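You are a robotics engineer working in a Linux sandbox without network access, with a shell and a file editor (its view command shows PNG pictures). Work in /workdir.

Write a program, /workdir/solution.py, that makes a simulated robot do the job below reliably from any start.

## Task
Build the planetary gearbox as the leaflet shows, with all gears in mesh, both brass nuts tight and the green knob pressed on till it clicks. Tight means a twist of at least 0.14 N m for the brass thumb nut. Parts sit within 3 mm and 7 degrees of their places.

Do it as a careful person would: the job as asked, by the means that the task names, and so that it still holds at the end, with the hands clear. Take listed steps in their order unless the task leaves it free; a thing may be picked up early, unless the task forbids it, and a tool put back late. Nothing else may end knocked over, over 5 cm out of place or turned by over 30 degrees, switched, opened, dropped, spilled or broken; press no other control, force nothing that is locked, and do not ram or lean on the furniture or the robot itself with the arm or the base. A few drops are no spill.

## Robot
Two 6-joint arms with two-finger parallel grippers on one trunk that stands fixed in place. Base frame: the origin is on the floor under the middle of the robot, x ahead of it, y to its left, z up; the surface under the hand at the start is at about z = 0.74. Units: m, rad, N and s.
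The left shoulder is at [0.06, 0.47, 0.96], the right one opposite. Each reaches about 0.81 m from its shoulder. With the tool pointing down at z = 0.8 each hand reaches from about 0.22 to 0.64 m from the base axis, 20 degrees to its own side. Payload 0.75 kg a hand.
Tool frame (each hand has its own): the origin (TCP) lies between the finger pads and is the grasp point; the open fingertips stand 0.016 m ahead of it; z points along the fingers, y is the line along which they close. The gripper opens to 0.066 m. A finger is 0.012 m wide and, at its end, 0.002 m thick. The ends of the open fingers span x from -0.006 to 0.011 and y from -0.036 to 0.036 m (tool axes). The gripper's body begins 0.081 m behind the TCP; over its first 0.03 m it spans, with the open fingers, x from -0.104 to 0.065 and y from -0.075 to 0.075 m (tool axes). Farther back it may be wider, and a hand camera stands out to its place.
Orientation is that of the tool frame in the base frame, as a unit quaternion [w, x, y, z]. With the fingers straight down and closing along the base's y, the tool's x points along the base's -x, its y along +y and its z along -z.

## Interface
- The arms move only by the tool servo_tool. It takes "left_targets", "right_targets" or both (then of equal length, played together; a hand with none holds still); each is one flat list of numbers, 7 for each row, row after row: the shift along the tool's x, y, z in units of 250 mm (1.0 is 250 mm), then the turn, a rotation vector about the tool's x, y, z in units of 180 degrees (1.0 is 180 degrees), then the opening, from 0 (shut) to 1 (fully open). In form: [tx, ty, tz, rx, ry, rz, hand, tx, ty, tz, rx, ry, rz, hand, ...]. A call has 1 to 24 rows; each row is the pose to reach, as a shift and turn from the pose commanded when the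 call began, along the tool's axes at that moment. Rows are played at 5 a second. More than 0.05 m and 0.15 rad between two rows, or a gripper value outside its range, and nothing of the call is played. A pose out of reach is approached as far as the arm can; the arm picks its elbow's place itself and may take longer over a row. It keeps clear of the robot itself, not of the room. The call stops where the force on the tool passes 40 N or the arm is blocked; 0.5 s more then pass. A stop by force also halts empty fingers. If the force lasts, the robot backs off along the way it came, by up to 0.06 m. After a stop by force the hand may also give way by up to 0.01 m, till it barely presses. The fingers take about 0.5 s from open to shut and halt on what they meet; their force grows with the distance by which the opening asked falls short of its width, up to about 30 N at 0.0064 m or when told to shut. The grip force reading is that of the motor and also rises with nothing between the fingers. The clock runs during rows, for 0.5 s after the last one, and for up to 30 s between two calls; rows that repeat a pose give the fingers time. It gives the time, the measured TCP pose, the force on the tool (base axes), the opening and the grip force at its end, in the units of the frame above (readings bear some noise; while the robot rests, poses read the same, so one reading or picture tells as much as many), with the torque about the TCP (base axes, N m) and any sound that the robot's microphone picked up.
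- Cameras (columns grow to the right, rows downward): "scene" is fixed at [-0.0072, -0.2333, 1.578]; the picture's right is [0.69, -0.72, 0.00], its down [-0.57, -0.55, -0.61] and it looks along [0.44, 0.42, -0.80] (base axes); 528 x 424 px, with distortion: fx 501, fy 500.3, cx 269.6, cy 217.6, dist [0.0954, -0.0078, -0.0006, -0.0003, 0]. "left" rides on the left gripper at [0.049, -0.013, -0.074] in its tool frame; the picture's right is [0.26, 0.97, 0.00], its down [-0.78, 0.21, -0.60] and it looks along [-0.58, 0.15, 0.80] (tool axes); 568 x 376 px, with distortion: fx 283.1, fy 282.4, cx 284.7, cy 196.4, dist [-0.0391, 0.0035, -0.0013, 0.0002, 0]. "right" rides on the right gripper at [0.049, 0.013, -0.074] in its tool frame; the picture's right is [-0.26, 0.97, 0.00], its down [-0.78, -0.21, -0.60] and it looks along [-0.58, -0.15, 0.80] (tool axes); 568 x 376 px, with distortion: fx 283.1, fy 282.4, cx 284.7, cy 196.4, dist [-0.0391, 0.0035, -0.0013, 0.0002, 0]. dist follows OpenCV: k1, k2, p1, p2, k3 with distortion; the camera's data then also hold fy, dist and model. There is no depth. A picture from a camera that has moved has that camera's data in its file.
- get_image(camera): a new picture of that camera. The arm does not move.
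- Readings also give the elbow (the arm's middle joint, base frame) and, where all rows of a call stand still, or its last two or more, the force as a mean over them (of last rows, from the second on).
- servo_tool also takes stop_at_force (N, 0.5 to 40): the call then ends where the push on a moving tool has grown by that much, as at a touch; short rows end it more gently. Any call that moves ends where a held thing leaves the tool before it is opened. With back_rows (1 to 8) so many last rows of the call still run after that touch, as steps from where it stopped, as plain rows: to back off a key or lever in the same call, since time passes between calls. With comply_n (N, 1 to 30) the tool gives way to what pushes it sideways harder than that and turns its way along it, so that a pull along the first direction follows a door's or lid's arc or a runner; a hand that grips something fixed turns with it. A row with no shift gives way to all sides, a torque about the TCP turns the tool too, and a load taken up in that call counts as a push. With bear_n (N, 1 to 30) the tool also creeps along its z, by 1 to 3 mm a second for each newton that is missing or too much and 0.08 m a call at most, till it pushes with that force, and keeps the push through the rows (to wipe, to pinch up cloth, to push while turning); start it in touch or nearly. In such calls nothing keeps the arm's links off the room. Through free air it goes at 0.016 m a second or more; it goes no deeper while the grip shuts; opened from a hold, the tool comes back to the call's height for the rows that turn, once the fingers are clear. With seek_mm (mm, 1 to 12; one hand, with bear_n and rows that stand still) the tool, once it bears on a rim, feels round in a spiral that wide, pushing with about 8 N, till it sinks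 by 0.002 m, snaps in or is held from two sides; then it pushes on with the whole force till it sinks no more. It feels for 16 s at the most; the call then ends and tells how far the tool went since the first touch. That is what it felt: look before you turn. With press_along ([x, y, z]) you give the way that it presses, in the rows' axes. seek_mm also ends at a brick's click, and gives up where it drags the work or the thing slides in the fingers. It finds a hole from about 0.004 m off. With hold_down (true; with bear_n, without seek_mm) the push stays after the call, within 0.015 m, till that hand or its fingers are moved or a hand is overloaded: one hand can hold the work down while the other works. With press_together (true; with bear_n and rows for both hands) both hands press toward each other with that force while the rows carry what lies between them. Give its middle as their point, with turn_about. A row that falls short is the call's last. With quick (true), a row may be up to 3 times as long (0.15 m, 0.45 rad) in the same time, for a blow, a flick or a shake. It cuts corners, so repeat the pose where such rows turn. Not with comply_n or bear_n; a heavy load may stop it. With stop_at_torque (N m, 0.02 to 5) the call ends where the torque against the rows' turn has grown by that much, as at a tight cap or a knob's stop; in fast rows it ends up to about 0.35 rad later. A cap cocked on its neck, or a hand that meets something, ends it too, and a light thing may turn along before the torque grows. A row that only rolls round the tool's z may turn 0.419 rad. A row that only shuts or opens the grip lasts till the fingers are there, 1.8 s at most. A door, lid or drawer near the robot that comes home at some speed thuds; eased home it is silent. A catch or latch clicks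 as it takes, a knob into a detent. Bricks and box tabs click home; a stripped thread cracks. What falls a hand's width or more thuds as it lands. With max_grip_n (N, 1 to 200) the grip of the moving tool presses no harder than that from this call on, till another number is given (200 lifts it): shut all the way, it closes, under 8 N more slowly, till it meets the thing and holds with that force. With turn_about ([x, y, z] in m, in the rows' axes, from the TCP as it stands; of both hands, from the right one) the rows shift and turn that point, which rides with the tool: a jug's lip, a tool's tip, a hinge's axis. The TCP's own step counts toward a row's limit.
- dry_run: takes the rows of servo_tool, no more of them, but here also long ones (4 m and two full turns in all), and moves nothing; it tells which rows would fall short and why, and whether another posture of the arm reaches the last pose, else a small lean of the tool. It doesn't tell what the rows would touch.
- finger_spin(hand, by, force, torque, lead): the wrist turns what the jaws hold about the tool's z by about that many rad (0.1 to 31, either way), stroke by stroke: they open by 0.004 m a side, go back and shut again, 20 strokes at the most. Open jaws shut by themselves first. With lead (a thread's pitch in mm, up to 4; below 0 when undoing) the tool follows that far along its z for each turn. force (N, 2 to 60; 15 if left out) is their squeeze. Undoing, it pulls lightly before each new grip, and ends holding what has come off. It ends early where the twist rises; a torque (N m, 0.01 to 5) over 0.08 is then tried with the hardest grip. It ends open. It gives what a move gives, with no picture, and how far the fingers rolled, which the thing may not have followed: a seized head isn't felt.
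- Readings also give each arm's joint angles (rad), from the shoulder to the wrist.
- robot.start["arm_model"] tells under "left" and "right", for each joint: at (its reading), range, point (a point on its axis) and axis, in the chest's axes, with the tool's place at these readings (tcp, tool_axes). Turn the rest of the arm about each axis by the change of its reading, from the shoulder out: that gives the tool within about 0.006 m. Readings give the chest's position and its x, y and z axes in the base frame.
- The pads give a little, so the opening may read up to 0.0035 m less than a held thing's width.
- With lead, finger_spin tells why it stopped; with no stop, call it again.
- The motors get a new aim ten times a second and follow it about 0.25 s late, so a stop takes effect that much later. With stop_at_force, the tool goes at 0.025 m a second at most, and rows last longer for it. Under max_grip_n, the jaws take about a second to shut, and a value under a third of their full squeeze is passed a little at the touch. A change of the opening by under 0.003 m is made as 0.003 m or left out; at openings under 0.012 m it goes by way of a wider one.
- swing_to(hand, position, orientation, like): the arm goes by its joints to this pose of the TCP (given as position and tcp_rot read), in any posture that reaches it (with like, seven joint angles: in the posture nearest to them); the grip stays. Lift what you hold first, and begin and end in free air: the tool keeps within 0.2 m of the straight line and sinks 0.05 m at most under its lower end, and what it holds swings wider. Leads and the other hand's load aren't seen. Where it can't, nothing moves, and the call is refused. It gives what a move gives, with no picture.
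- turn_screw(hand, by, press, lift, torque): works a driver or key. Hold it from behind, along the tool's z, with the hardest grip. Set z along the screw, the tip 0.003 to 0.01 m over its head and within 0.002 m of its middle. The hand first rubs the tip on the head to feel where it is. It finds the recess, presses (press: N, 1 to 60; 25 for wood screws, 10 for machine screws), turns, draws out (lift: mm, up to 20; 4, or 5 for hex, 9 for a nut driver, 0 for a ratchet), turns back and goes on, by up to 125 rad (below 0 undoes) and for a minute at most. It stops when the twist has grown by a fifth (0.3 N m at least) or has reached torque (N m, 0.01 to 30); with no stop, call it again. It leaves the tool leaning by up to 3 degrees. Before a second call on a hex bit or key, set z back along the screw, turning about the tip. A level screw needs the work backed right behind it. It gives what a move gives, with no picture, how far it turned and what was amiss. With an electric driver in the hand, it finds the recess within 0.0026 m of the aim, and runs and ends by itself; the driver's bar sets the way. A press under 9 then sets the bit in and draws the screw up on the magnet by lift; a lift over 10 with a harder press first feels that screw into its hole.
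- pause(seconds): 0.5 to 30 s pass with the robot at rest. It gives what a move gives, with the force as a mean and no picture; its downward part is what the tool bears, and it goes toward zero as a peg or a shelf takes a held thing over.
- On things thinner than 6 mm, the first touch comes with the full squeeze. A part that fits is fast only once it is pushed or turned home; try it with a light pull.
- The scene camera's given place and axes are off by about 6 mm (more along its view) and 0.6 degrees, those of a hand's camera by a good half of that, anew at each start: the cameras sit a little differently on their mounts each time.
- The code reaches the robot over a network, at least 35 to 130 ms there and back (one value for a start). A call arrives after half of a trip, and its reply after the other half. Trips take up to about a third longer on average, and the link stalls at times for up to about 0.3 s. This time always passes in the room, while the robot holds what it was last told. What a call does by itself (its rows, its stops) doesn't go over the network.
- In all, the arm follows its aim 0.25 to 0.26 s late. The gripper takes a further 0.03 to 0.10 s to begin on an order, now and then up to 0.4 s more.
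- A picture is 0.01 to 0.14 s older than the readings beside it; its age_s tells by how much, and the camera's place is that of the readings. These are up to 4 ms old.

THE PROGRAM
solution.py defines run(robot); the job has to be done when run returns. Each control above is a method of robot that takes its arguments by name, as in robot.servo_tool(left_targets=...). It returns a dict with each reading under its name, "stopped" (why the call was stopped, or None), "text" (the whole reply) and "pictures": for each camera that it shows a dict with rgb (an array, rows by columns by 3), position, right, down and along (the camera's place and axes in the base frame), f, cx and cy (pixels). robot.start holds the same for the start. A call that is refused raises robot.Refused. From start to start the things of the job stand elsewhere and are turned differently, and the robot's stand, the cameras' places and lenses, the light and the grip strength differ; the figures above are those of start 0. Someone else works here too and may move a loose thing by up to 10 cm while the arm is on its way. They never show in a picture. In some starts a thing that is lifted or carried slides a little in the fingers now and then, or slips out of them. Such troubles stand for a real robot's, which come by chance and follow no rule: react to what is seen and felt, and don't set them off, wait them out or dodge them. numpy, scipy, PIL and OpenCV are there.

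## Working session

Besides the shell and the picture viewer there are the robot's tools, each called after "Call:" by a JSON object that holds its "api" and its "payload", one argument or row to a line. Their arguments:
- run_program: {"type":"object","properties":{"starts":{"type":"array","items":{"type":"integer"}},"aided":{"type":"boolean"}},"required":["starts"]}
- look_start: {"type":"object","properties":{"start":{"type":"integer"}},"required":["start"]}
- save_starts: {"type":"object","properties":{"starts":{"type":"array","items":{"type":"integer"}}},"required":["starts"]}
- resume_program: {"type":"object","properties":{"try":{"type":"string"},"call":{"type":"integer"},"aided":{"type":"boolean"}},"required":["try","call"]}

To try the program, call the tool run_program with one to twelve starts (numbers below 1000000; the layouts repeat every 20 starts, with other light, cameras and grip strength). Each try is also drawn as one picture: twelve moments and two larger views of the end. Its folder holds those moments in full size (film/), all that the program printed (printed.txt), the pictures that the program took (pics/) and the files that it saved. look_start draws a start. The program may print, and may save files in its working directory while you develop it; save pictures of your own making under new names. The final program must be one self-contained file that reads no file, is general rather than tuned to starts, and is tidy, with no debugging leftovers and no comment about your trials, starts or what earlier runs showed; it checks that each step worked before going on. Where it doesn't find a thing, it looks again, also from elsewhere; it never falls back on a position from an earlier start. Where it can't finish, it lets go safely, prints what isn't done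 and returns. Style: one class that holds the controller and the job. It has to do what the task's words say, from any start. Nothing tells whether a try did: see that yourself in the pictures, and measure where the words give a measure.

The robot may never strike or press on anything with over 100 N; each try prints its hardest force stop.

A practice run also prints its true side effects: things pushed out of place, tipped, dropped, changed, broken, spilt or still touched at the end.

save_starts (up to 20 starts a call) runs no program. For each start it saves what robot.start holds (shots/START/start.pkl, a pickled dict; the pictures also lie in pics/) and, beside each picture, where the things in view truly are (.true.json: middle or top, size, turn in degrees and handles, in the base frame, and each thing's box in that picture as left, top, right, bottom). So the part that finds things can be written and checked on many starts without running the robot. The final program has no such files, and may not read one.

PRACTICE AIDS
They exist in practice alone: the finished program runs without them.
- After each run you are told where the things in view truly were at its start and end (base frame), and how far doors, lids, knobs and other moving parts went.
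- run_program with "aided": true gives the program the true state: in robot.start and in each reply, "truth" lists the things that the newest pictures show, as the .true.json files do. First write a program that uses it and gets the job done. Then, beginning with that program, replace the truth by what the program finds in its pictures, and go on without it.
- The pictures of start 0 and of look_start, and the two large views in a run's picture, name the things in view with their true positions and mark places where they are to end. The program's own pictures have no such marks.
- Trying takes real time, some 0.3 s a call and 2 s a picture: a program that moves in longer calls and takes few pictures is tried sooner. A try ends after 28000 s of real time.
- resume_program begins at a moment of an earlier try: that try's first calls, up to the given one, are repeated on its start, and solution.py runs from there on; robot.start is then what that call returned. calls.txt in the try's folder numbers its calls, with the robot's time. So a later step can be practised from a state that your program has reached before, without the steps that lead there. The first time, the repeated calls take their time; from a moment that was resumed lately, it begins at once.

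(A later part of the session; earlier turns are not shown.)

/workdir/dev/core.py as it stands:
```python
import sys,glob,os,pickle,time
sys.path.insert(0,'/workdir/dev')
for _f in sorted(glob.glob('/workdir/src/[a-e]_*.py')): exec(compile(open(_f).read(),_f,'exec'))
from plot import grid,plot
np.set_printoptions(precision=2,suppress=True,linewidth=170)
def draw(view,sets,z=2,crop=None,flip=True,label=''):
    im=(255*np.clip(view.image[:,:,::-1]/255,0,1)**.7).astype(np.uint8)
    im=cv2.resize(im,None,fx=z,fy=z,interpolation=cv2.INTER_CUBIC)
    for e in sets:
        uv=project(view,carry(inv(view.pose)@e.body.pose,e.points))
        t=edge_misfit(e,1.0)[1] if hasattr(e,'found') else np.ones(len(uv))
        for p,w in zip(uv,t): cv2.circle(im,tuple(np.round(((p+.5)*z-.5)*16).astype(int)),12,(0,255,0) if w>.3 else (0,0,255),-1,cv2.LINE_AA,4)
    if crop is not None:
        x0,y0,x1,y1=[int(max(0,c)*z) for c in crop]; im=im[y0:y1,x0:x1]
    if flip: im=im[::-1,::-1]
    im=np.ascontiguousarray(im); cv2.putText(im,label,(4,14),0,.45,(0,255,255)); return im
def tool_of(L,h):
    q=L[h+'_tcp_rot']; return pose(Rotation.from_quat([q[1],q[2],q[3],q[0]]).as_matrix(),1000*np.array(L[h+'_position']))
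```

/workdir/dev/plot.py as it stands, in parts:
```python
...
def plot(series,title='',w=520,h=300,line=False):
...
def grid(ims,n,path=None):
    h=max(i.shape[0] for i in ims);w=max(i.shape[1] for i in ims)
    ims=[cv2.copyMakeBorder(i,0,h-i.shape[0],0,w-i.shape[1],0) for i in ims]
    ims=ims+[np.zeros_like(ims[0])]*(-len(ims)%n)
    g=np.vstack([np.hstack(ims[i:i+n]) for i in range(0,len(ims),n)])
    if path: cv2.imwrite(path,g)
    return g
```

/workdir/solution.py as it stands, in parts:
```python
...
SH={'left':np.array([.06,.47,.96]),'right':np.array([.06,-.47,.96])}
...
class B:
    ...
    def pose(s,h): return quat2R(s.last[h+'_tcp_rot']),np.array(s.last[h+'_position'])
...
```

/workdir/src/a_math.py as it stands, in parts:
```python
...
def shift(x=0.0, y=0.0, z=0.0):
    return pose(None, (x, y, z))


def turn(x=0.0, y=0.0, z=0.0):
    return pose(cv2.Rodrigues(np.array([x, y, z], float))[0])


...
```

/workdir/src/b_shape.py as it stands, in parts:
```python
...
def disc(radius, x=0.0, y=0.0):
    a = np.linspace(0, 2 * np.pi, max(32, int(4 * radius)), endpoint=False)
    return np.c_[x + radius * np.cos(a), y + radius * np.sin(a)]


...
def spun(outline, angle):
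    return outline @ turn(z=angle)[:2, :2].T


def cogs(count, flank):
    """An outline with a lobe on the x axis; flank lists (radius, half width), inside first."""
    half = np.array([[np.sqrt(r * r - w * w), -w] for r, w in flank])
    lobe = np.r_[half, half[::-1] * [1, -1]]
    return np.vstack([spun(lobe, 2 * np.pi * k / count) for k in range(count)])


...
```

View /workdir/v/a.png

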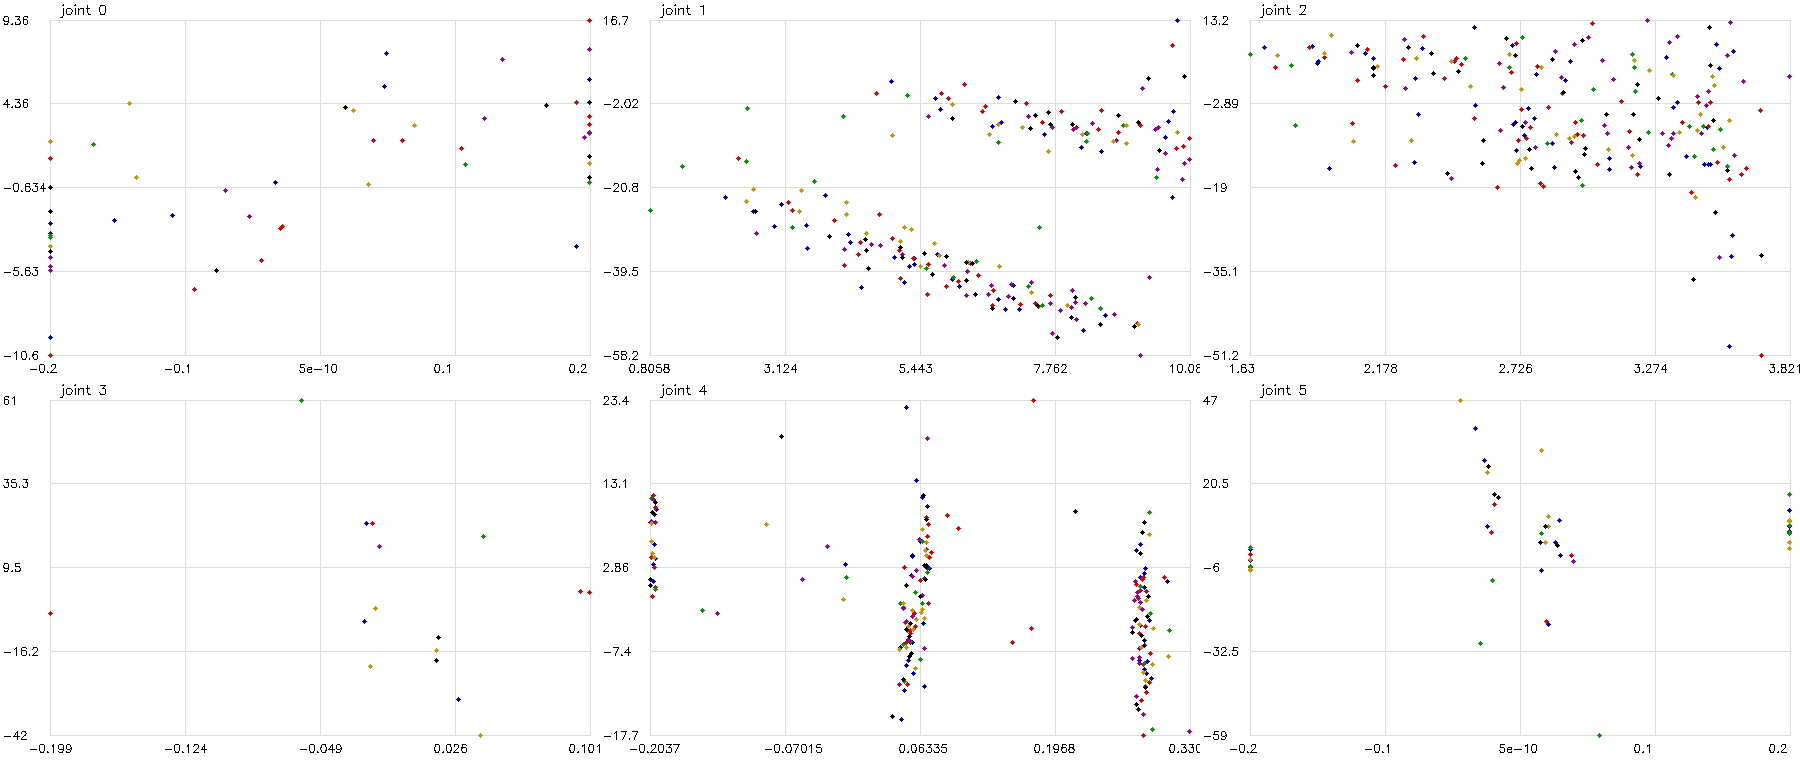

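```bash
cd /workdir; python3 -c "
import pickle
S=pickle.load(open('shots/0/start.pkl','rb'))
m=S['arm_model']['right']; print({k:v for k,v in m.items() if k!='joints'}); [print(j) for j in m.get('joints',[])]"
cat > src/c_kit.py <<'E'
# ---------------------------------------------------------------- the kit

TABLE = -12.0
PAINTS = {"table": (112, 113, 118), "finger": (32, 30, 29), "wood": (175, 160, 140),
          "label": (230, 220, 209), "black": (60, 58, 58), "grey": (135, 132, 131),
          "white": (208, 197, 186), "orange": (195, 103, 58), "teal": (52, 135, 130),
          "yellow": (178, 146, 40), "green": (72, 143, 70), "plate": (150, 144, 146),
          "brass": (170, 133, 58), "steel": (125, 120, 118)}
COLOURS = np.array(list(PAINTS.values()), float)
MIRRORS = np.array([name in ("brass", "steel") for name in PAINTS])
SIDES = (-1, 1)
THIRDS = (0, 120 * DEG, 240 * DEG)
STUD, ORBIT = 62.0, 30.0


def ears(z0, z1, paint):
    return [(outline, z0, z1, paint, 0) for s in SIDES
            for outline in (disc(9.5, 0, s * STUD), box(-9, 9, *sorted((s * 50, s * STUD))))]


def board_layers():
    layers = [(box(-129.8, 129.8, -319.7, 319.7), TABLE, 0, "wood", 0),
              (box(-125, -111, -65, 65), -1, 0, "label", 0)]
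    layers += [(box(*sorted((a * x0, a * 62.7)), *sorted((b * y0, b * 81.5))), 0, 5, "orange", 0)
               for a in SIDES for b in SIDES for x0, y0 in ((56, 59.1), (40.1, 75))]
    for x, y, radius, height in ((-100, 105, 9, 8), (-100, 145, 9, 8), (-100, 185, 9, 8),
                                 (-70, 255, 15, 9), (-35, -285, 12, 9)):
        layers += [(disc(radius, x, y), 0, height, "grey", 0), (disc(5.55, x, y), 0, height, None, 0)]
    return layers


def housing_layers():
    layers = [(box(-55.8, 55.8, -74.7, 74.7), 0, 6, "plate", 0)] + ears(6, 24, "black")
    for outer, inner, height in ((54, 47.25, 24), (38.9, 34.65, 14), (17.9, 13.4, 11)):
        layers += [(disc(outer), 6, height, "black", 0), (disc(inner), 6, height, None, 0),
                   (disc(inner), 0, 6, "plate", 0)]
    return layers + [(disc(2.8, 0, s * STUD), 24, 54, "steel", 1) for s in SIDES]


def part_layers():
    gear = cogs(12, [(12.1, 2.1), (15, 1.2), (17.2, 0.6)])
    gaps = spun(cogs(36, [(43.3, 3.1), (45, 2.8), (48, 0.8)]), 5 * DEG)
    arms = [(spun(outline, a), 7, 17, "teal", 0)
            for a in THIRDS for outline in (box(0, 26, -8, 8), disc(9, ORBIT))]
    spokes = [(spun(box(-6, 6, -48, 48), a), 3, 9, "white", 0) for a in (0, 90 * DEG)]
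    return {
        "bearing": [(disc(13), 0, 8, "steel", 0.4), (disc(12.2), 0, 8, "plate", 0),
                    (disc(11.1), 0, 8, "black", 0), (disc(7.15), 0, 8, "plate", 0),
                    (disc(5.4), 0, 8, None, 0)],
        "carrier": [(disc(5), 0, 7, "teal", 0.7), (disc(12), 7, 17, "teal", 0)] + arms
        + [(spun(disc(5.2, ORBIT), a), 9, 17, None, 0.7) for a in THIRDS]
        + [(disc(4.85), 9.5, 17, None, 0.7)],
        "axle": [(disc(5), 0, 24, "steel", 1)],
        "planet": [(gear, 0, 14, "orange", 0.4), (disc(5.2), 0, 14, None, 0.6)],
        "ring": [(disc(54.1), 0, 14, "grey", 0)] + ears(0, 14, "grey") + [(gaps, 0, 14, None, 0.3)]
        + [(disc(3.1, 0, s * STUD), 0, 14, None, 0.7) for s in SIDES],
        "sun": [(disc(4.5), 0, 7, "yellow", 0.7), (gear, 7, 21, "yellow", 0.4),
                (disc(6), 21, 35.5, "yellow", 0.3), (disc(4), 35.5, 46, "yellow", 0.7)],
        "cover": [(disc(54), 0, 9, "white", 0), (disc(47), 0, 9, None, 0)] + ears(0, 9, "white") + spokes
        + [(disc(13.1), 2, 13, "white", 0.3), (disc(6.25), 2, 13, None, 0.7)]
        + [(disc(3.1, 0, s * STUD), 0, 9, None, 0.7) for s in SIDES],
        "nut": [(disc(6.9), 0, 4, "brass", 0.3), (disc(10.25), 4, 13, "brass", 0.7),
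                (disc(3.1), 0, 13, None, 0.5)],
        "knob": [(disc(15.6), 0, 14, "green", 1.1)],
    }


E
cat > src/e_kin.py <<'E'
# ---------------------------------------------------------------- the arm

UPPER, FOREARM, WRIST = np.array([59.55, 0.0, 300.0]), 300.0, 200.0
TIP = shift(2.3, 0, 15.2)
DOWN = turn(y=np.pi)
JOINT_LOW = np.array([-2.6, -1.2, 0.42, -2.2, 0.35, -2.95])
JOINT_HIGH = np.array([2.6, 1.16, 2.55, 2.2, 2.1, 2.95])


def about(axis, angles):
    """A stack of poses that turn about one axis."""
    angles = np.asarray(angles, float)
    t = np.tile(np.eye(4), angles.shape + (1, 1))
    i, j = (axis + 1) % 3, (axis + 2) % 3
    t[..., i, i] = t[..., j, j] = np.cos(angles)
    t[..., j, i], t[..., i, j] = np.sin(angles), -np.sin(angles)
    return t


def forward(q):
    """The tool's pose from the shoulder, for joint angles in the right arm's sense."""
    q = np.moveaxis(np.asarray(q, float), -1, 0)
    return (about(2, q[0]) @ about(1, q[1]) @ shift(*UPPER) @ about(1, q[2]) @ shift(z=FOREARM)
            @ about(2, q[3]) @ about(1, q[4]) @ about(2, q[5]) @ shift(z=WRIST))


def backward(tool):
    """The joint angles for tool poses; beyond its reach the arm comes out stretched."""
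    x, y, z = np.moveaxis(tool[..., :3, 3] - WRIST * tool[..., :3, 2], -1, 0)
    upper, kink = np.linalg.norm(UPPER), np.arctan2(UPPER[0], UPPER[2])
    d = np.clip(np.sqrt(x * x + y * y + z * z), 60, upper + FOREARM - 0.8)
    waist = np.arctan2(y, x)
    shoulder = (np.arctan2(np.hypot(x, y), z) - kink
                - np.arccos((upper ** 2 + d * d - FOREARM ** 2) / (2 * upper * d)))
    elbow = np.arccos((d * d - upper ** 2 - FOREARM ** 2) / (2 * upper * FOREARM)) + kink
    m = about(1, -shoulder - elbow) @ about(2, -waist) @ tool
    return np.stack([waist, shoulder, elbow, np.arctan2(m[..., 1, 2], m[..., 0, 2]),
                     np.arccos(np.clip(m[..., 2, 2], -1, 1)),
                     np.arctan2(m[..., 2, 1], -m[..., 2, 0])], -1)


def slack(q):
    """How far each joint's aim leads the joint when it moves down (row 0) or up (row 1) in angle."""
    forearm = 3.6 * np.sin(q[1] + q[2])
    load = forearm + 6.6 * np.sin(q[1] + 0.2)
    return 1e-3 * np.array([[-3.5, -12 - 4.7 * load, -4 - 3 * forearm, -3, -6, -3],
                            [3.5, 8 - 1.8 * load, 7 - forearm, 3, 4, 3]])


def adjoint(t):
    """Takes a small step in the frame of a parent to the frame that has the pose t in it."""
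    r = t[:3, :3].T
    return np.block([[r, r @ np.cross(np.eye(3), -t[:3, 3])], [np.zeros((3, 3)), r]])


E
cat > dev/exp1.py <<'E'
import pickle
def run(robot):
    log=[]; h='right'; SH=shift(60,-470,960)
    def read(r):
        w,x,y,z=r[h+'_tcp_rot']; T=inv(SH)@pose(Rotation.from_quat([x,y,z,w]).as_matrix(),1000*np.array(r[h+'_position']))
        return backward(T),np.delete(r[h+'_joint angles'],2)
    st=Record()
    def swing(q):
        T=SH@forward(q); x,y,z,w=Rotation.from_matrix(T[:3,:3]).as_quat()
        r=robot.swing_to(hand=h,position=list(T[:3,3]/1000),orientation=[w,x,y,z]); st.aim=np.array(q); log.append(('swing',st.aim,*read(r),r['time_s']))
    def send(path,tag):
        rows=[list(gap(forward(st.aim),forward(q))/([250]*3+[np.pi]*3))+[1] for q in path]
        r=robot.servo_tool(right_targets=[float(x) for row in rows for x in row]); st.aim=path[-1]; log.append((tag,st.aim,*read(r),r['time_s']))
    x,y,z,w=Rotation.from_matrix(DOWN[:3,:3]).as_quat()
    robot.swing_to(hand='left',position=[.3,.42,1.0],orientation=[w,x,y,z])
    for q0 in (np.array([.7,.55,1.25,0,1.35,0.]),np.array([.7,.8,.7,.5,1.1,1.])):
        swing(q0)
        amp=np.array([10,35,20,10,12,10])*1e-3
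        for rep in range(2):
            for a in np.r_[np.linspace(0,1,9)[1:],np.linspace(1,-1,17)[1:],np.linspace(-1,0,9)[1:]]:
                send([q0+a*amp*(1+rep)]*2,'ramp')
            for k in range(3): send([st.aim]*8,'rest')
    pickle.dump(log,open('log.pkl','wb'))
E
cat src/[a-e]_*.py dev/exp1.py > solution.py
```

```text
{'at': [0.99571, 0.72414, 0.0, 0.78837, 0.00279, 1.64427, 0.99397], 'range': [[-3.05433, 3.05433], [-1.81514, 1.22173], [0.0, 0.0], [0.03491, 3.10669], [-3.05433, 3.05433], [-1.8326, 2.19911], [-3.05433, 3.05433]], 'point': [[0.06, -0.47, -0.0481], [0.06, -0.47, 0.0], [0.06, -0.47, 0.0], [0.1924, -0.2658, 0.1853], [0.3009, -0.0982, 0.1969], [0.3552, -0.0145, 0.2028], [0.3541, -0.0156, 0.098]], 'axis': [[0.0, 0.0, 1.0], [-0.8392, 0.5439, 0.0], [0.0, 0.0, 0.0], [-0.8392, 0.5439, 0.0], [0.543, 0.8377, 0.0583], [-0.8392, 0.5437, 0.0028], [-0.0106, -0.0112, -0.9999]], 'slides': [False, False, False, False, False, False, False], 'tcp': [0.3532, -0.0167, 0.003], 'tool_axes': [[-1.0, -0.0011, 0.0098], [-0.0012, 0.9999, -0.0112], [-0.0098, -0.0112, -0.9999]]}
```

Call:
{"api": "run_program", "payload": {
  "starts": [0,1]
}}

```text
start 0: the program ran to its end; ended at 165 s after 143 calls; force stops 0; side effects: none; picture: runs/007_start0/film.png
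truly, at the start (base frame, m): black ball bearing middle [0.417, 0.338, 0.756], turned -141.0 degrees; teal planet carrier middle [0.385, 0.493, 0.753], turned -149.0 degrees; steel planet axle middle [0.465, 0.373, 0.764], turned -114.0 degrees; orange planet gear middle [0.333, 0.175, 0.753], turned 175.0 degrees; steel planet axle middle [0.354, 0.391, 0.764], turned 77.0 degrees; orange planet gear middle [0.445, -0.005, 0.759], turned -90.0 degrees; steel planet axle middle [0.489, 0.478, 0.764], turned -87.0 degrees; orange planet gear middle [0.445, -0.06, 0.759], turned -90.0 degrees; grey ring gear middle [0.542, 0.365, 0.759], turned -90.0 degrees; yellow sun gear middle [0.441, -0.171, 0.762], turned -170.0 degrees; white gearbox cover middle [0.565, -0.018, 0.758], turned -117.0 degrees; brass thumb nut middle [0.336, 0.219, 0.746], turned 175.0 degrees; brass thumb nut middle [0.352, -0.02, 0.758], turned -16.0 degrees; green drive knob middle [0.359, -0.086, 0.759], turned -1.0 degrees; black gearbox housing middle [0.48, 0.17, 0.779], turned -90.0 degrees; gearbox kit board middle [0.48, 0.17, 0.75], turned -90.0 degrees
truly, at the end (base frame, m): black ball bearing middle [0.417, 0.338, 0.756], turned -141.0 degrees; teal planet carrier middle [0.385, 0.493, 0.753], turned -149.0 degrees; steel planet axle middle [0.465, 0.373, 0.764], turned -114.0 degrees; orange planet gear middle [0.333, 0.175, 0.753], turned 175.0 degrees; steel planet axle middle [0.354, 0.391, 0.764], turned 77.0 degrees; orange planet gear middle [0.445, -0.005, 0.759], turned -90.0 degrees; steel planet axle middle [0.489, 0.478, 0.764], turned -87.0 degrees; orange planet gear middle [0.445, -0.06, 0.759], turned -90.0 degrees; grey ring gear middle [0.542, 0.365,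 0.759], turned -90.0 degrees; yellow sun gear middle [0.441, -0.171, 0.762], turned -170.0 degrees; white gearbox cover middle [0.565, -0.018, 0.758], turned -117.0 degrees; brass thumb nut middle [0.336, 0.219, 0.746], turned 175.0 degrees; brass thumb nut middle [0.352, -0.02, 0.758], turned -16.0 degrees; green drive knob middle [0.359, -0.086, 0.759], turned -1.0 degrees; black gearbox housing middle [0.48, 0.17, 0.779], turned -90.0 degrees; gearbox kit board middle [0.48, 0.17, 0.75], turned -90.0 degrees

start 1: the program ran to its end; ended at 167 s after 143 calls; force stops 0; side effects: none; picture: runs/007_start1/film.png
truly, at the start (base frame, m): black ball bearing middle [0.539, 0.304, 0.744], turned -107.0 degrees; teal planet carrier middle [0.453, 0.267, 0.76], turned 88.0 degrees; steel planet axle middle [0.53, 0.09, 0.764], turned -21.0 degrees; orange planet gear middle [0.459, -0.164, 0.759], turned -11.0 degrees; steel planet axle middle [0.426, -0.009, 0.745], turned -88.0 degrees; orange planet gear middle [0.531, -0.195, 0.759], turned -70.0 degrees; steel planet axle middle [0.432, 0.041, 0.745], turned 91.0 degrees; orange planet gear middle [0.542, -0.273, 0.759], turned 85.0 degrees; grey ring gear middle [0.634, 0.188, 0.759], turned 83.0 degrees; yellow sun gear middle [0.507, -0.383, 0.763], turned -83.0 degrees; white gearbox cover middle [0.642, -0.225, 0.758], turned -90.0 degrees; brass thumb nut middle [0.411, -0.056, 0.746], turned 10.0 degrees; brass thumb nut middle [0.436, -0.247, 0.749], turned -2.0 degrees; green drive knob middle [0.434, -0.338, 0.753], turned 147.0 degrees; black gearbox housing middle [0.58, -0.03, 0.779], turned -90.0 degrees; gearbox kit board middle [0.58, -0.03, 0.75], turned -90.0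 degrees
truly, at the end (base frame, m): black ball bearing middle [0.539, 0.304, 0.744], turned -107.0 degrees; teal planet carrier middle [0.453, 0.267, 0.76], turned 88.0 degrees; steel planet axle middle [0.53, 0.09, 0.764], turned -21.0 degrees; orange planet gear middle [0.459, -0.164, 0.759], turned -11.0 degrees; steel planet axle middle [0.426, -0.009, 0.745], turned -88.0 degrees; orange planet gear middle [0.531, -0.195, 0.759], turned -70.0 degrees; steel planet axle middle [0.432, 0.041, 0.745], turned 91.0 degrees; grey ring gear middle [0.634, 0.188, 0.759], turned 83.0 degrees; yellow sun gear middle [0.507, -0.383, 0.763], turned -83.0 degrees; white gearbox cover middle [0.642, -0.225, 0.758], turned -90.0 degrees; brass thumb nut middle [0.411, -0.056, 0.746], turned 10.0 degrees; brass thumb nut middle [0.436, -0.247, 0.749], turned -2.0 degrees; green drive knob middle [0.434, -0.338, 0.753], turned 147.0 degrees; black gearbox housing middle [0.58, -0.03, 0.779], turned -90.0 degrees; gearbox kit board middle [0.58, -0.03, 0.75], turned -90.0 degrees; leaflet middle [0.836, 0.046, 0.873], turned -92.0 degrees
```

```bash
cd /workdir; cat > dev/t10.py <<'E'
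from core import *
ims=[]
for s in (0,1):
    L=pickle.load(open(f'runs/007_start{s}/log.pkl','rb')); L=L[:71] if s==0 else L[71:]
    A=np.array([l[1] for l in L]); Q=np.array([l[2] for l in L]); J=np.array([l[3] for l in L]); q0=A[0]
    for j in range(6): ims.append(plot([(1000*(A-q0)[:,j],1000*(Q-q0)[:,j]),(1000*(A-q0)[:,j],1000*(J-q0)[:,j])],f'start {s} joint {j}',460,330,True))
    print(slack(q0)*1000); print([ (l[0],forward(l[2])[:3,3].round(1).tolist()) for l in L[32:36]], L[2][4]-L[1][4])
grid(ims,4,'v/a.png')
E
python3 dev/t10.py
```

```text
[[ -3.5  -49.62 -14.52  -3.    -6.    -3.  ]
 [  3.5   -6.41   3.49   3.     4.     3.  ]]
[('ramp', [381.5, 318.9, -47.5]), ('rest', [380.9, 318.8, -48.1]), ('rest', [380.6, 318.9, -48.5]), ('rest', [380.5, 319.0, -49.0])] 1.0999999999999996
[[ -3.5  -54.98 -14.77  -3.    -6.    -3.  ]
 [  3.5   -8.46   3.41   3.     4.     3.  ]]
[('ramp', [448.7, 487.6, 23.9]), ('rest', [448.6, 487.8, 23.8]), ('rest', [448.5, 487.9, 23.6]), ('rest', [448.4, 488.0, 23.5])] 1.0
```

```bash
cd /workdir; ls; ls src dev runs
```

```text
dev
pics
runs
shots
solution.py
src
start0
summ.py
summ.txt
v
dev:
an1.py
an2.py
ba.py
ba1.pkl
base0.py
base1.py
cams.pkl
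core.py
crops.py
data.py
exp1.py
fing.pkl
fing.py
fing2.py
geo0.py
mounts.pkl
par.pkl
parts.py
plot.py
show.py
t1.py
t10.py
t2.py
t3.py
t4.py
t5.py
t6.py
t7.py
t8.py
t9.py
views.pkl
views2.pkl

runs:
002_start4
003_start16
005_start1
005_start13
005_start16
005_start2
005_start9
006_start13
006_start2
006_start9
007_start0
007_start1

src:
a_math.py
b_shape.py
c_kit.py
d_see.py
e_hand.py
e_kin.py
```

```bash
cd /workdir; for f in src/a_math.py src/b_shape.py src/c_kit.py; do echo "#### $f"; cat $f; done
```

```text
#### src/a_math.py
"""Assembles the planetary gearbox kit with two arms, guided by the hand cameras.

Lengths are in mm. The work frame has its origin on the top of the kit board, under the
middle of the housing, with x away from the robot and z up. Poses are 4 x 4 matrices.
"""
from types import SimpleNamespace as Record

import cv2
import numpy as np
from scipy.spatial import ConvexHull
from scipy.spatial.transform import Rotation

DEG = np.pi / 180
UP = np.array([0.0, 0.0, 1.0])


# ---------------------------------------------------------------- poses

def unit(v):
    return v / (np.linalg.norm(v, axis=-1, keepdims=True) + 1e-12)


def wrap(angle, period=2 * np.pi):
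    return (angle + period / 2) % period - period / 2


def pose(rotation=None, place=(0, 0, 0)):
    t = np.eye(4)
    if rotation is not None:
        t[:3, :3] = rotation
    t[:3, 3] = place
    return t


def shift(x=0.0, y=0.0, z=0.0):
    return pose(None, (x, y, z))


def turn(x=0.0, y=0.0, z=0.0):
    return pose(cv2.Rodrigues(np.array([x, y, z], float))[0])


def inv(t):
    return pose(t[:3, :3].T, -t[:3, :3].T @ t[:3, 3])


def carry(t, points):
    return np.asarray(points) @ t[:3, :3].T + t[:3, 3]


def step(v):
    """The pose of a shift v[:3] and a rotation vector v[3:]."""
    return shift(*v[:3]) @ turn(*v[3:])


def gap(a, b):
    """The step that leads from pose a to pose b, in the axes of a."""
    d = inv(a) @ b
    return np.r_[d[:3, 3], Rotation.from_matrix(d[:3, :3]).as_rotvec()]


def tilt(t):
    return np.arccos(np.clip(t[2, 2], -1, 1))


def heading(t):
    return np.arctan2(t[1, 0] - t[0, 1], t[0, 0] + t[1, 1])


#### src/b_shape.py
# ---------------------------------------------------------------- shapes

def disc(radius, x=0.0, y=0.0):
    a = np.linspace(0, 2 * np.pi, max(32, int(4 * radius)), endpoint=False)
    return np.c_[x + radius * np.cos(a), y + radius * np.sin(a)]


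def box(x0, x1, y0, y1):
    return np.array([[x0, y0], [x1, y0], [x1, y1], [x0, y1]], float)


def spun(outline, angle):
    return outline @ turn(z=angle)[:2, :2].T


def cogs(count, flank):
    """An outline with a lobe on the x axis; flank lists (radius, half width), inside first."""
    half = np.array([[np.sqrt(r * r - w * w), -w] for r, w in flank])
    lobe = np.r_[half, half[::-1] * [1, -1]]
    return np.vstack([spun(lobe, 2 * np.pi * k / count) for k in range(count)])


def filled(shape, points, margin=0.0):
    """Which points (in the shape's frame) lie in it; the margin thickens it along z."""
    cell = shape.cell_of(points[..., 0], points[..., 1])
    z = points[..., 2]
    return (z >= shape.low.take(cell) - margin) & (z <= shape.top.take(cell) + margin)


def make_shape(layers, cell=0.25, spacing=0.8):
    """A solid of prisms (outline, z0, z1, paint, bevel); the paint None cuts the prism away.

    It is kept as a map of its lower and of its upper face, with points along its edges.
    """
    corners = np.vstack([layer[0] for layer in layers])
    solid = [layer for layer in layers if layer[3]]
    lo = np.r_[corners.min(0) - 1, min(layer[1] for layer in solid)]
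    hi = np.r_[corners.max(0) + 1, max(layer[2] for layer in solid)]
    nx, ny = np.ceil((hi - lo)[:2] / cell).astype(int) + 1

    def cell_of(x, y):
        column = np.clip(((x - lo[0]) / cell + 0.5).astype(np.int32), 0, nx - 1)
        return np.clip(((y - lo[1]) / cell + 0.5).astype(np.int32), 0, ny - 1) * nx + column

    low, top = np.full((ny, nx), 1e3, np.float32), np.full((ny, nx), -1e3, np.float32)
    paints = np.zeros((ny, nx), np.uint8)
    for outline, z0, z1, paint, _ in layers:
        mask = np.zeros((ny, nx), np.uint8)
        cv2.fillPoly(mask, [np.round((outline - lo[:2]) / cell * 16).astype(np.int32)], 1, shift=4)
        mask = mask > 0
        if paint:
            paints[mask & (top <= z1 + 0.01)] = list(PAINTS).index(paint)
            low[mask], top[mask] = np.minimum(low[mask], z0), np.maximum(top[mask], z1)
        else:
            from_top, from_below = mask & (top <= z1 + 0.01), mask & (low >= z0 - 0.01)
            top[from_top] = np.minimum(top[from_top], z0)
            low[from_below] = np.maximum(low[from_below], z1)
    shape = Record(lo=lo, hi=hi, low=low, top=top, paints=paints, cell_of=cell_of, walls=[])

    edges = []
    for index, (outline, z0, z1, paint, bevel) in enumerate(layers):
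        sides = np.roll(outline, -1, 0) - outline
        outward = np.c_[unit(sides)[:, ::-1] * ([1, -1] if paint else [-1, 1]), np.zeros(len(sides))]
        shape.walls.append(Record(corners=outline, outward=outward, z0=z0 + bevel, z1=z1 - bevel,
                                  index=index))
        counts = np.maximum(1, np.round(np.linalg.norm(sides, axis=1) / spacing).astype(int))
        side = np.repeat(np.arange(len(sides)), counts)
        along = np.concatenate([(np.arange(n) + 0.5) / n for n in counts])
        flat, normal = outline[side] + sides[side] * along[:, None], outward[side]
        for level, z in enumerate((z0, z1)):
            points = np.c_[flat, np.full(len(flat), z)]
            probes = [points + normal * a + UP * b for a in (-0.45, 0.45) for b in (-0.1, 0.1)]
            full = np.array([filled(shape, probe) for probe in probes])
            inner, outer = (paints.take(cell_of(*probes[k].T[:2])) for k in (0, 2))
            keep = (full.sum(0) % 2 == 1) | (full[0] & full[2] & ~full[1] & (inner != outer))
            cap = np.where(full[0] ^ full[2], 1.0, -1.0)[:, None] * UP
            cut = (full.sum(0) == 1)[:, None] * bevel
            edges.append(np.c_[points, np.cross(UP, normal), normal, cap, cut,
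                               np.full(len(flat), 3 * index + level)][keep])
    shape.edges = np.vstack(edges)
    shape.middle = (lo + hi) / 2
    return shape


def outline_points(shape, eye):
    """Points on the edges and wall silhouettes that an eye (in the shape's frame) may see.

    Each row holds the place, the edge's direction, the wall's normal and the edge's number.
    """
    e = shape.edges
    view = unit(eye - e[:, :3])
    wall, cap = (e[:, 6:9] * view).sum(1), (e[:, 9:12] * view).sum(1)
    on_wall = np.where((wall > 0) & (cap > 0), 0.5, np.abs(cap) > np.abs(wall))
    places = e[:, :3] - e[:, 12:13] * (e[:, 9:12] * on_wall[:, None] + e[:, 6:9] * (1 - on_wall[:, None]))
    rows = [np.c_[places, e[:, 3:9], e[:, 13]]]
    for w in shape.walls:
        levels = np.arange(w.z0 + 0.5, w.z1 - 0.4, 0.8)
        facing = ((eye[:2] - w.corners) * w.outward[:, :2]).sum(1) > 0
        at = np.flatnonzero(facing != np.roll(facing, 1))
        if len(levels) and len(at):
            k = np.repeat(at, len(levels))
            normal = unit(w.outward[k] + w.outward[k - 1])
            points = np.c_[w.corners[k], np.tile(levels, len(at))]
            keep = filled(shape, points - 0.4 * normal) & ~filled(shape, points + 0.5 * normal)
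            rows.append(np.c_[points, np.tile(UP, (len(k), 1)), normal,
                              np.full(len(k), 3 * w.index + 2)][keep])
    return np.vstack(rows)


#### src/c_kit.py
# ---------------------------------------------------------------- the kit

TABLE = -12.0
PAINTS = {"table": (112, 113, 118), "finger": (32, 30, 29), "wood": (175, 160, 140),
          "label": (230, 220, 209), "black": (60, 58, 58), "grey": (135, 132, 131),
          "white": (208, 197, 186), "orange": (195, 103, 58), "teal": (52, 135, 130),
          "yellow": (178, 146, 40), "green": (72, 143, 70), "plate": (150, 144, 146),
          "brass": (170, 133, 58), "steel": (125, 120, 118)}
COLOURS = np.array(list(PAINTS.values()), float)
MIRRORS = np.array([name in ("brass", "steel") for name in PAINTS])
SIDES = (-1, 1)
THIRDS = (0, 120 * DEG, 240 * DEG)
STUD, ORBIT = 62.0, 30.0


def ears(z0, z1, paint):
    return [(outline, z0, z1, paint, 0) for s in SIDES
            for outline in (disc(9.5, 0, s * STUD), box(-9, 9, *sorted((s * 50, s * STUD))))]


def board_layers():
    layers = [(box(-129.8, 129.8, -319.7, 319.7), TABLE, 0, "wood", 0),
              (box(-125, -111, -65, 65), -1, 0, "label", 0)]
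    layers += [(box(*sorted((a * x0, a * 62.7)), *sorted((b * y0, b * 81.5))), 0, 5, "orange", 0)
               for a in SIDES for b in SIDES for x0, y0 in ((56, 59.1), (40.1, 75))]
    for x, y, radius, height in ((-100, 105, 9, 8), (-100, 145, 9, 8), (-100, 185, 9, 8),
                                 (-70, 255, 15, 9), (-35, -285, 12, 9)):
        layers += [(disc(radius, x, y), 0, height, "grey", 0), (disc(5.55, x, y), 0, height, None, 0)]
    return layers


def housing_layers():
    layers = [(box(-55.8, 55.8, -74.7, 74.7), 0, 6, "plate", 0)] + ears(6, 24, "black")
    for outer, inner, height in ((54, 47.25, 24), (38.9, 34.65, 14), (17.9, 13.4, 11)):
        layers += [(disc(outer), 6, height, "black", 0), (disc(inner), 6, height, None, 0),
                   (disc(inner), 0, 6, "plate", 0)]
    return layers + [(disc(2.8, 0, s * STUD), 24, 54, "steel", 1) for s in SIDES]


def part_layers():
    gear = cogs(12, [(12.1, 2.1), (15, 1.2), (17.2, 0.6)])
    gaps = spun(cogs(36, [(43.3, 3.1), (45, 2.8), (48, 0.8)]), 5 * DEG)
    arms = [(spun(outline, a), 7, 17, "teal", 0)
            for a in THIRDS for outline in (box(0, 26, -8, 8), disc(9, ORBIT))]
    spokes = [(spun(box(-6, 6, -48, 48), a), 3, 9, "white", 0) for a in (0, 90 * DEG)]
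    return {
        "bearing": [(disc(13), 0, 8, "steel", 0.4), (disc(12.2), 0, 8, "plate", 0),
                    (disc(11.1), 0, 8, "black", 0), (disc(7.15), 0, 8, "plate", 0),
                    (disc(5.4), 0, 8, None, 0)],
        "carrier": [(disc(5), 0, 7, "teal", 0.7), (disc(12), 7, 17, "teal", 0)] + arms
        + [(spun(disc(5.2, ORBIT), a), 9, 17, None, 0.7) for a in THIRDS]
        + [(disc(4.85), 9.5, 17, None, 0.7)],
        "axle": [(disc(5), 0, 24, "steel", 1)],
        "planet": [(gear, 0, 14, "orange", 0.4), (disc(5.2), 0, 14, None, 0.6)],
        "ring": [(disc(54.1), 0, 14, "grey", 0)] + ears(0, 14, "grey") + [(gaps, 0, 14, None, 0.3)]
        + [(disc(3.1, 0, s * STUD), 0, 14, None, 0.7) for s in SIDES],
        "sun": [(disc(4.5), 0, 7, "yellow", 0.7), (gear, 7, 21, "yellow", 0.4),
                (disc(6), 21, 35.5, "yellow", 0.3), (disc(4), 35.5, 46, "yellow", 0.7)],
        "cover": [(disc(54), 0, 9, "white", 0), (disc(47), 0, 9, None, 0)] + ears(0, 9, "white") + spokes
        + [(disc(13.1), 2, 13, "white", 0.3), (disc(6.25), 2, 13, None, 0.7)]
        + [(disc(3.1, 0, s * STUD), 0, 9, None, 0.7) for s in SIDES],
        "nut": [(disc(6.9), 0, 4, "brass", 0.3), (disc(10.25), 4, 13, "brass", 0.7),
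                (disc(3.1), 0, 13, None, 0.5)],
        "knob": [(disc(15.6), 0, 14, "green", 1.1)],
    }
```

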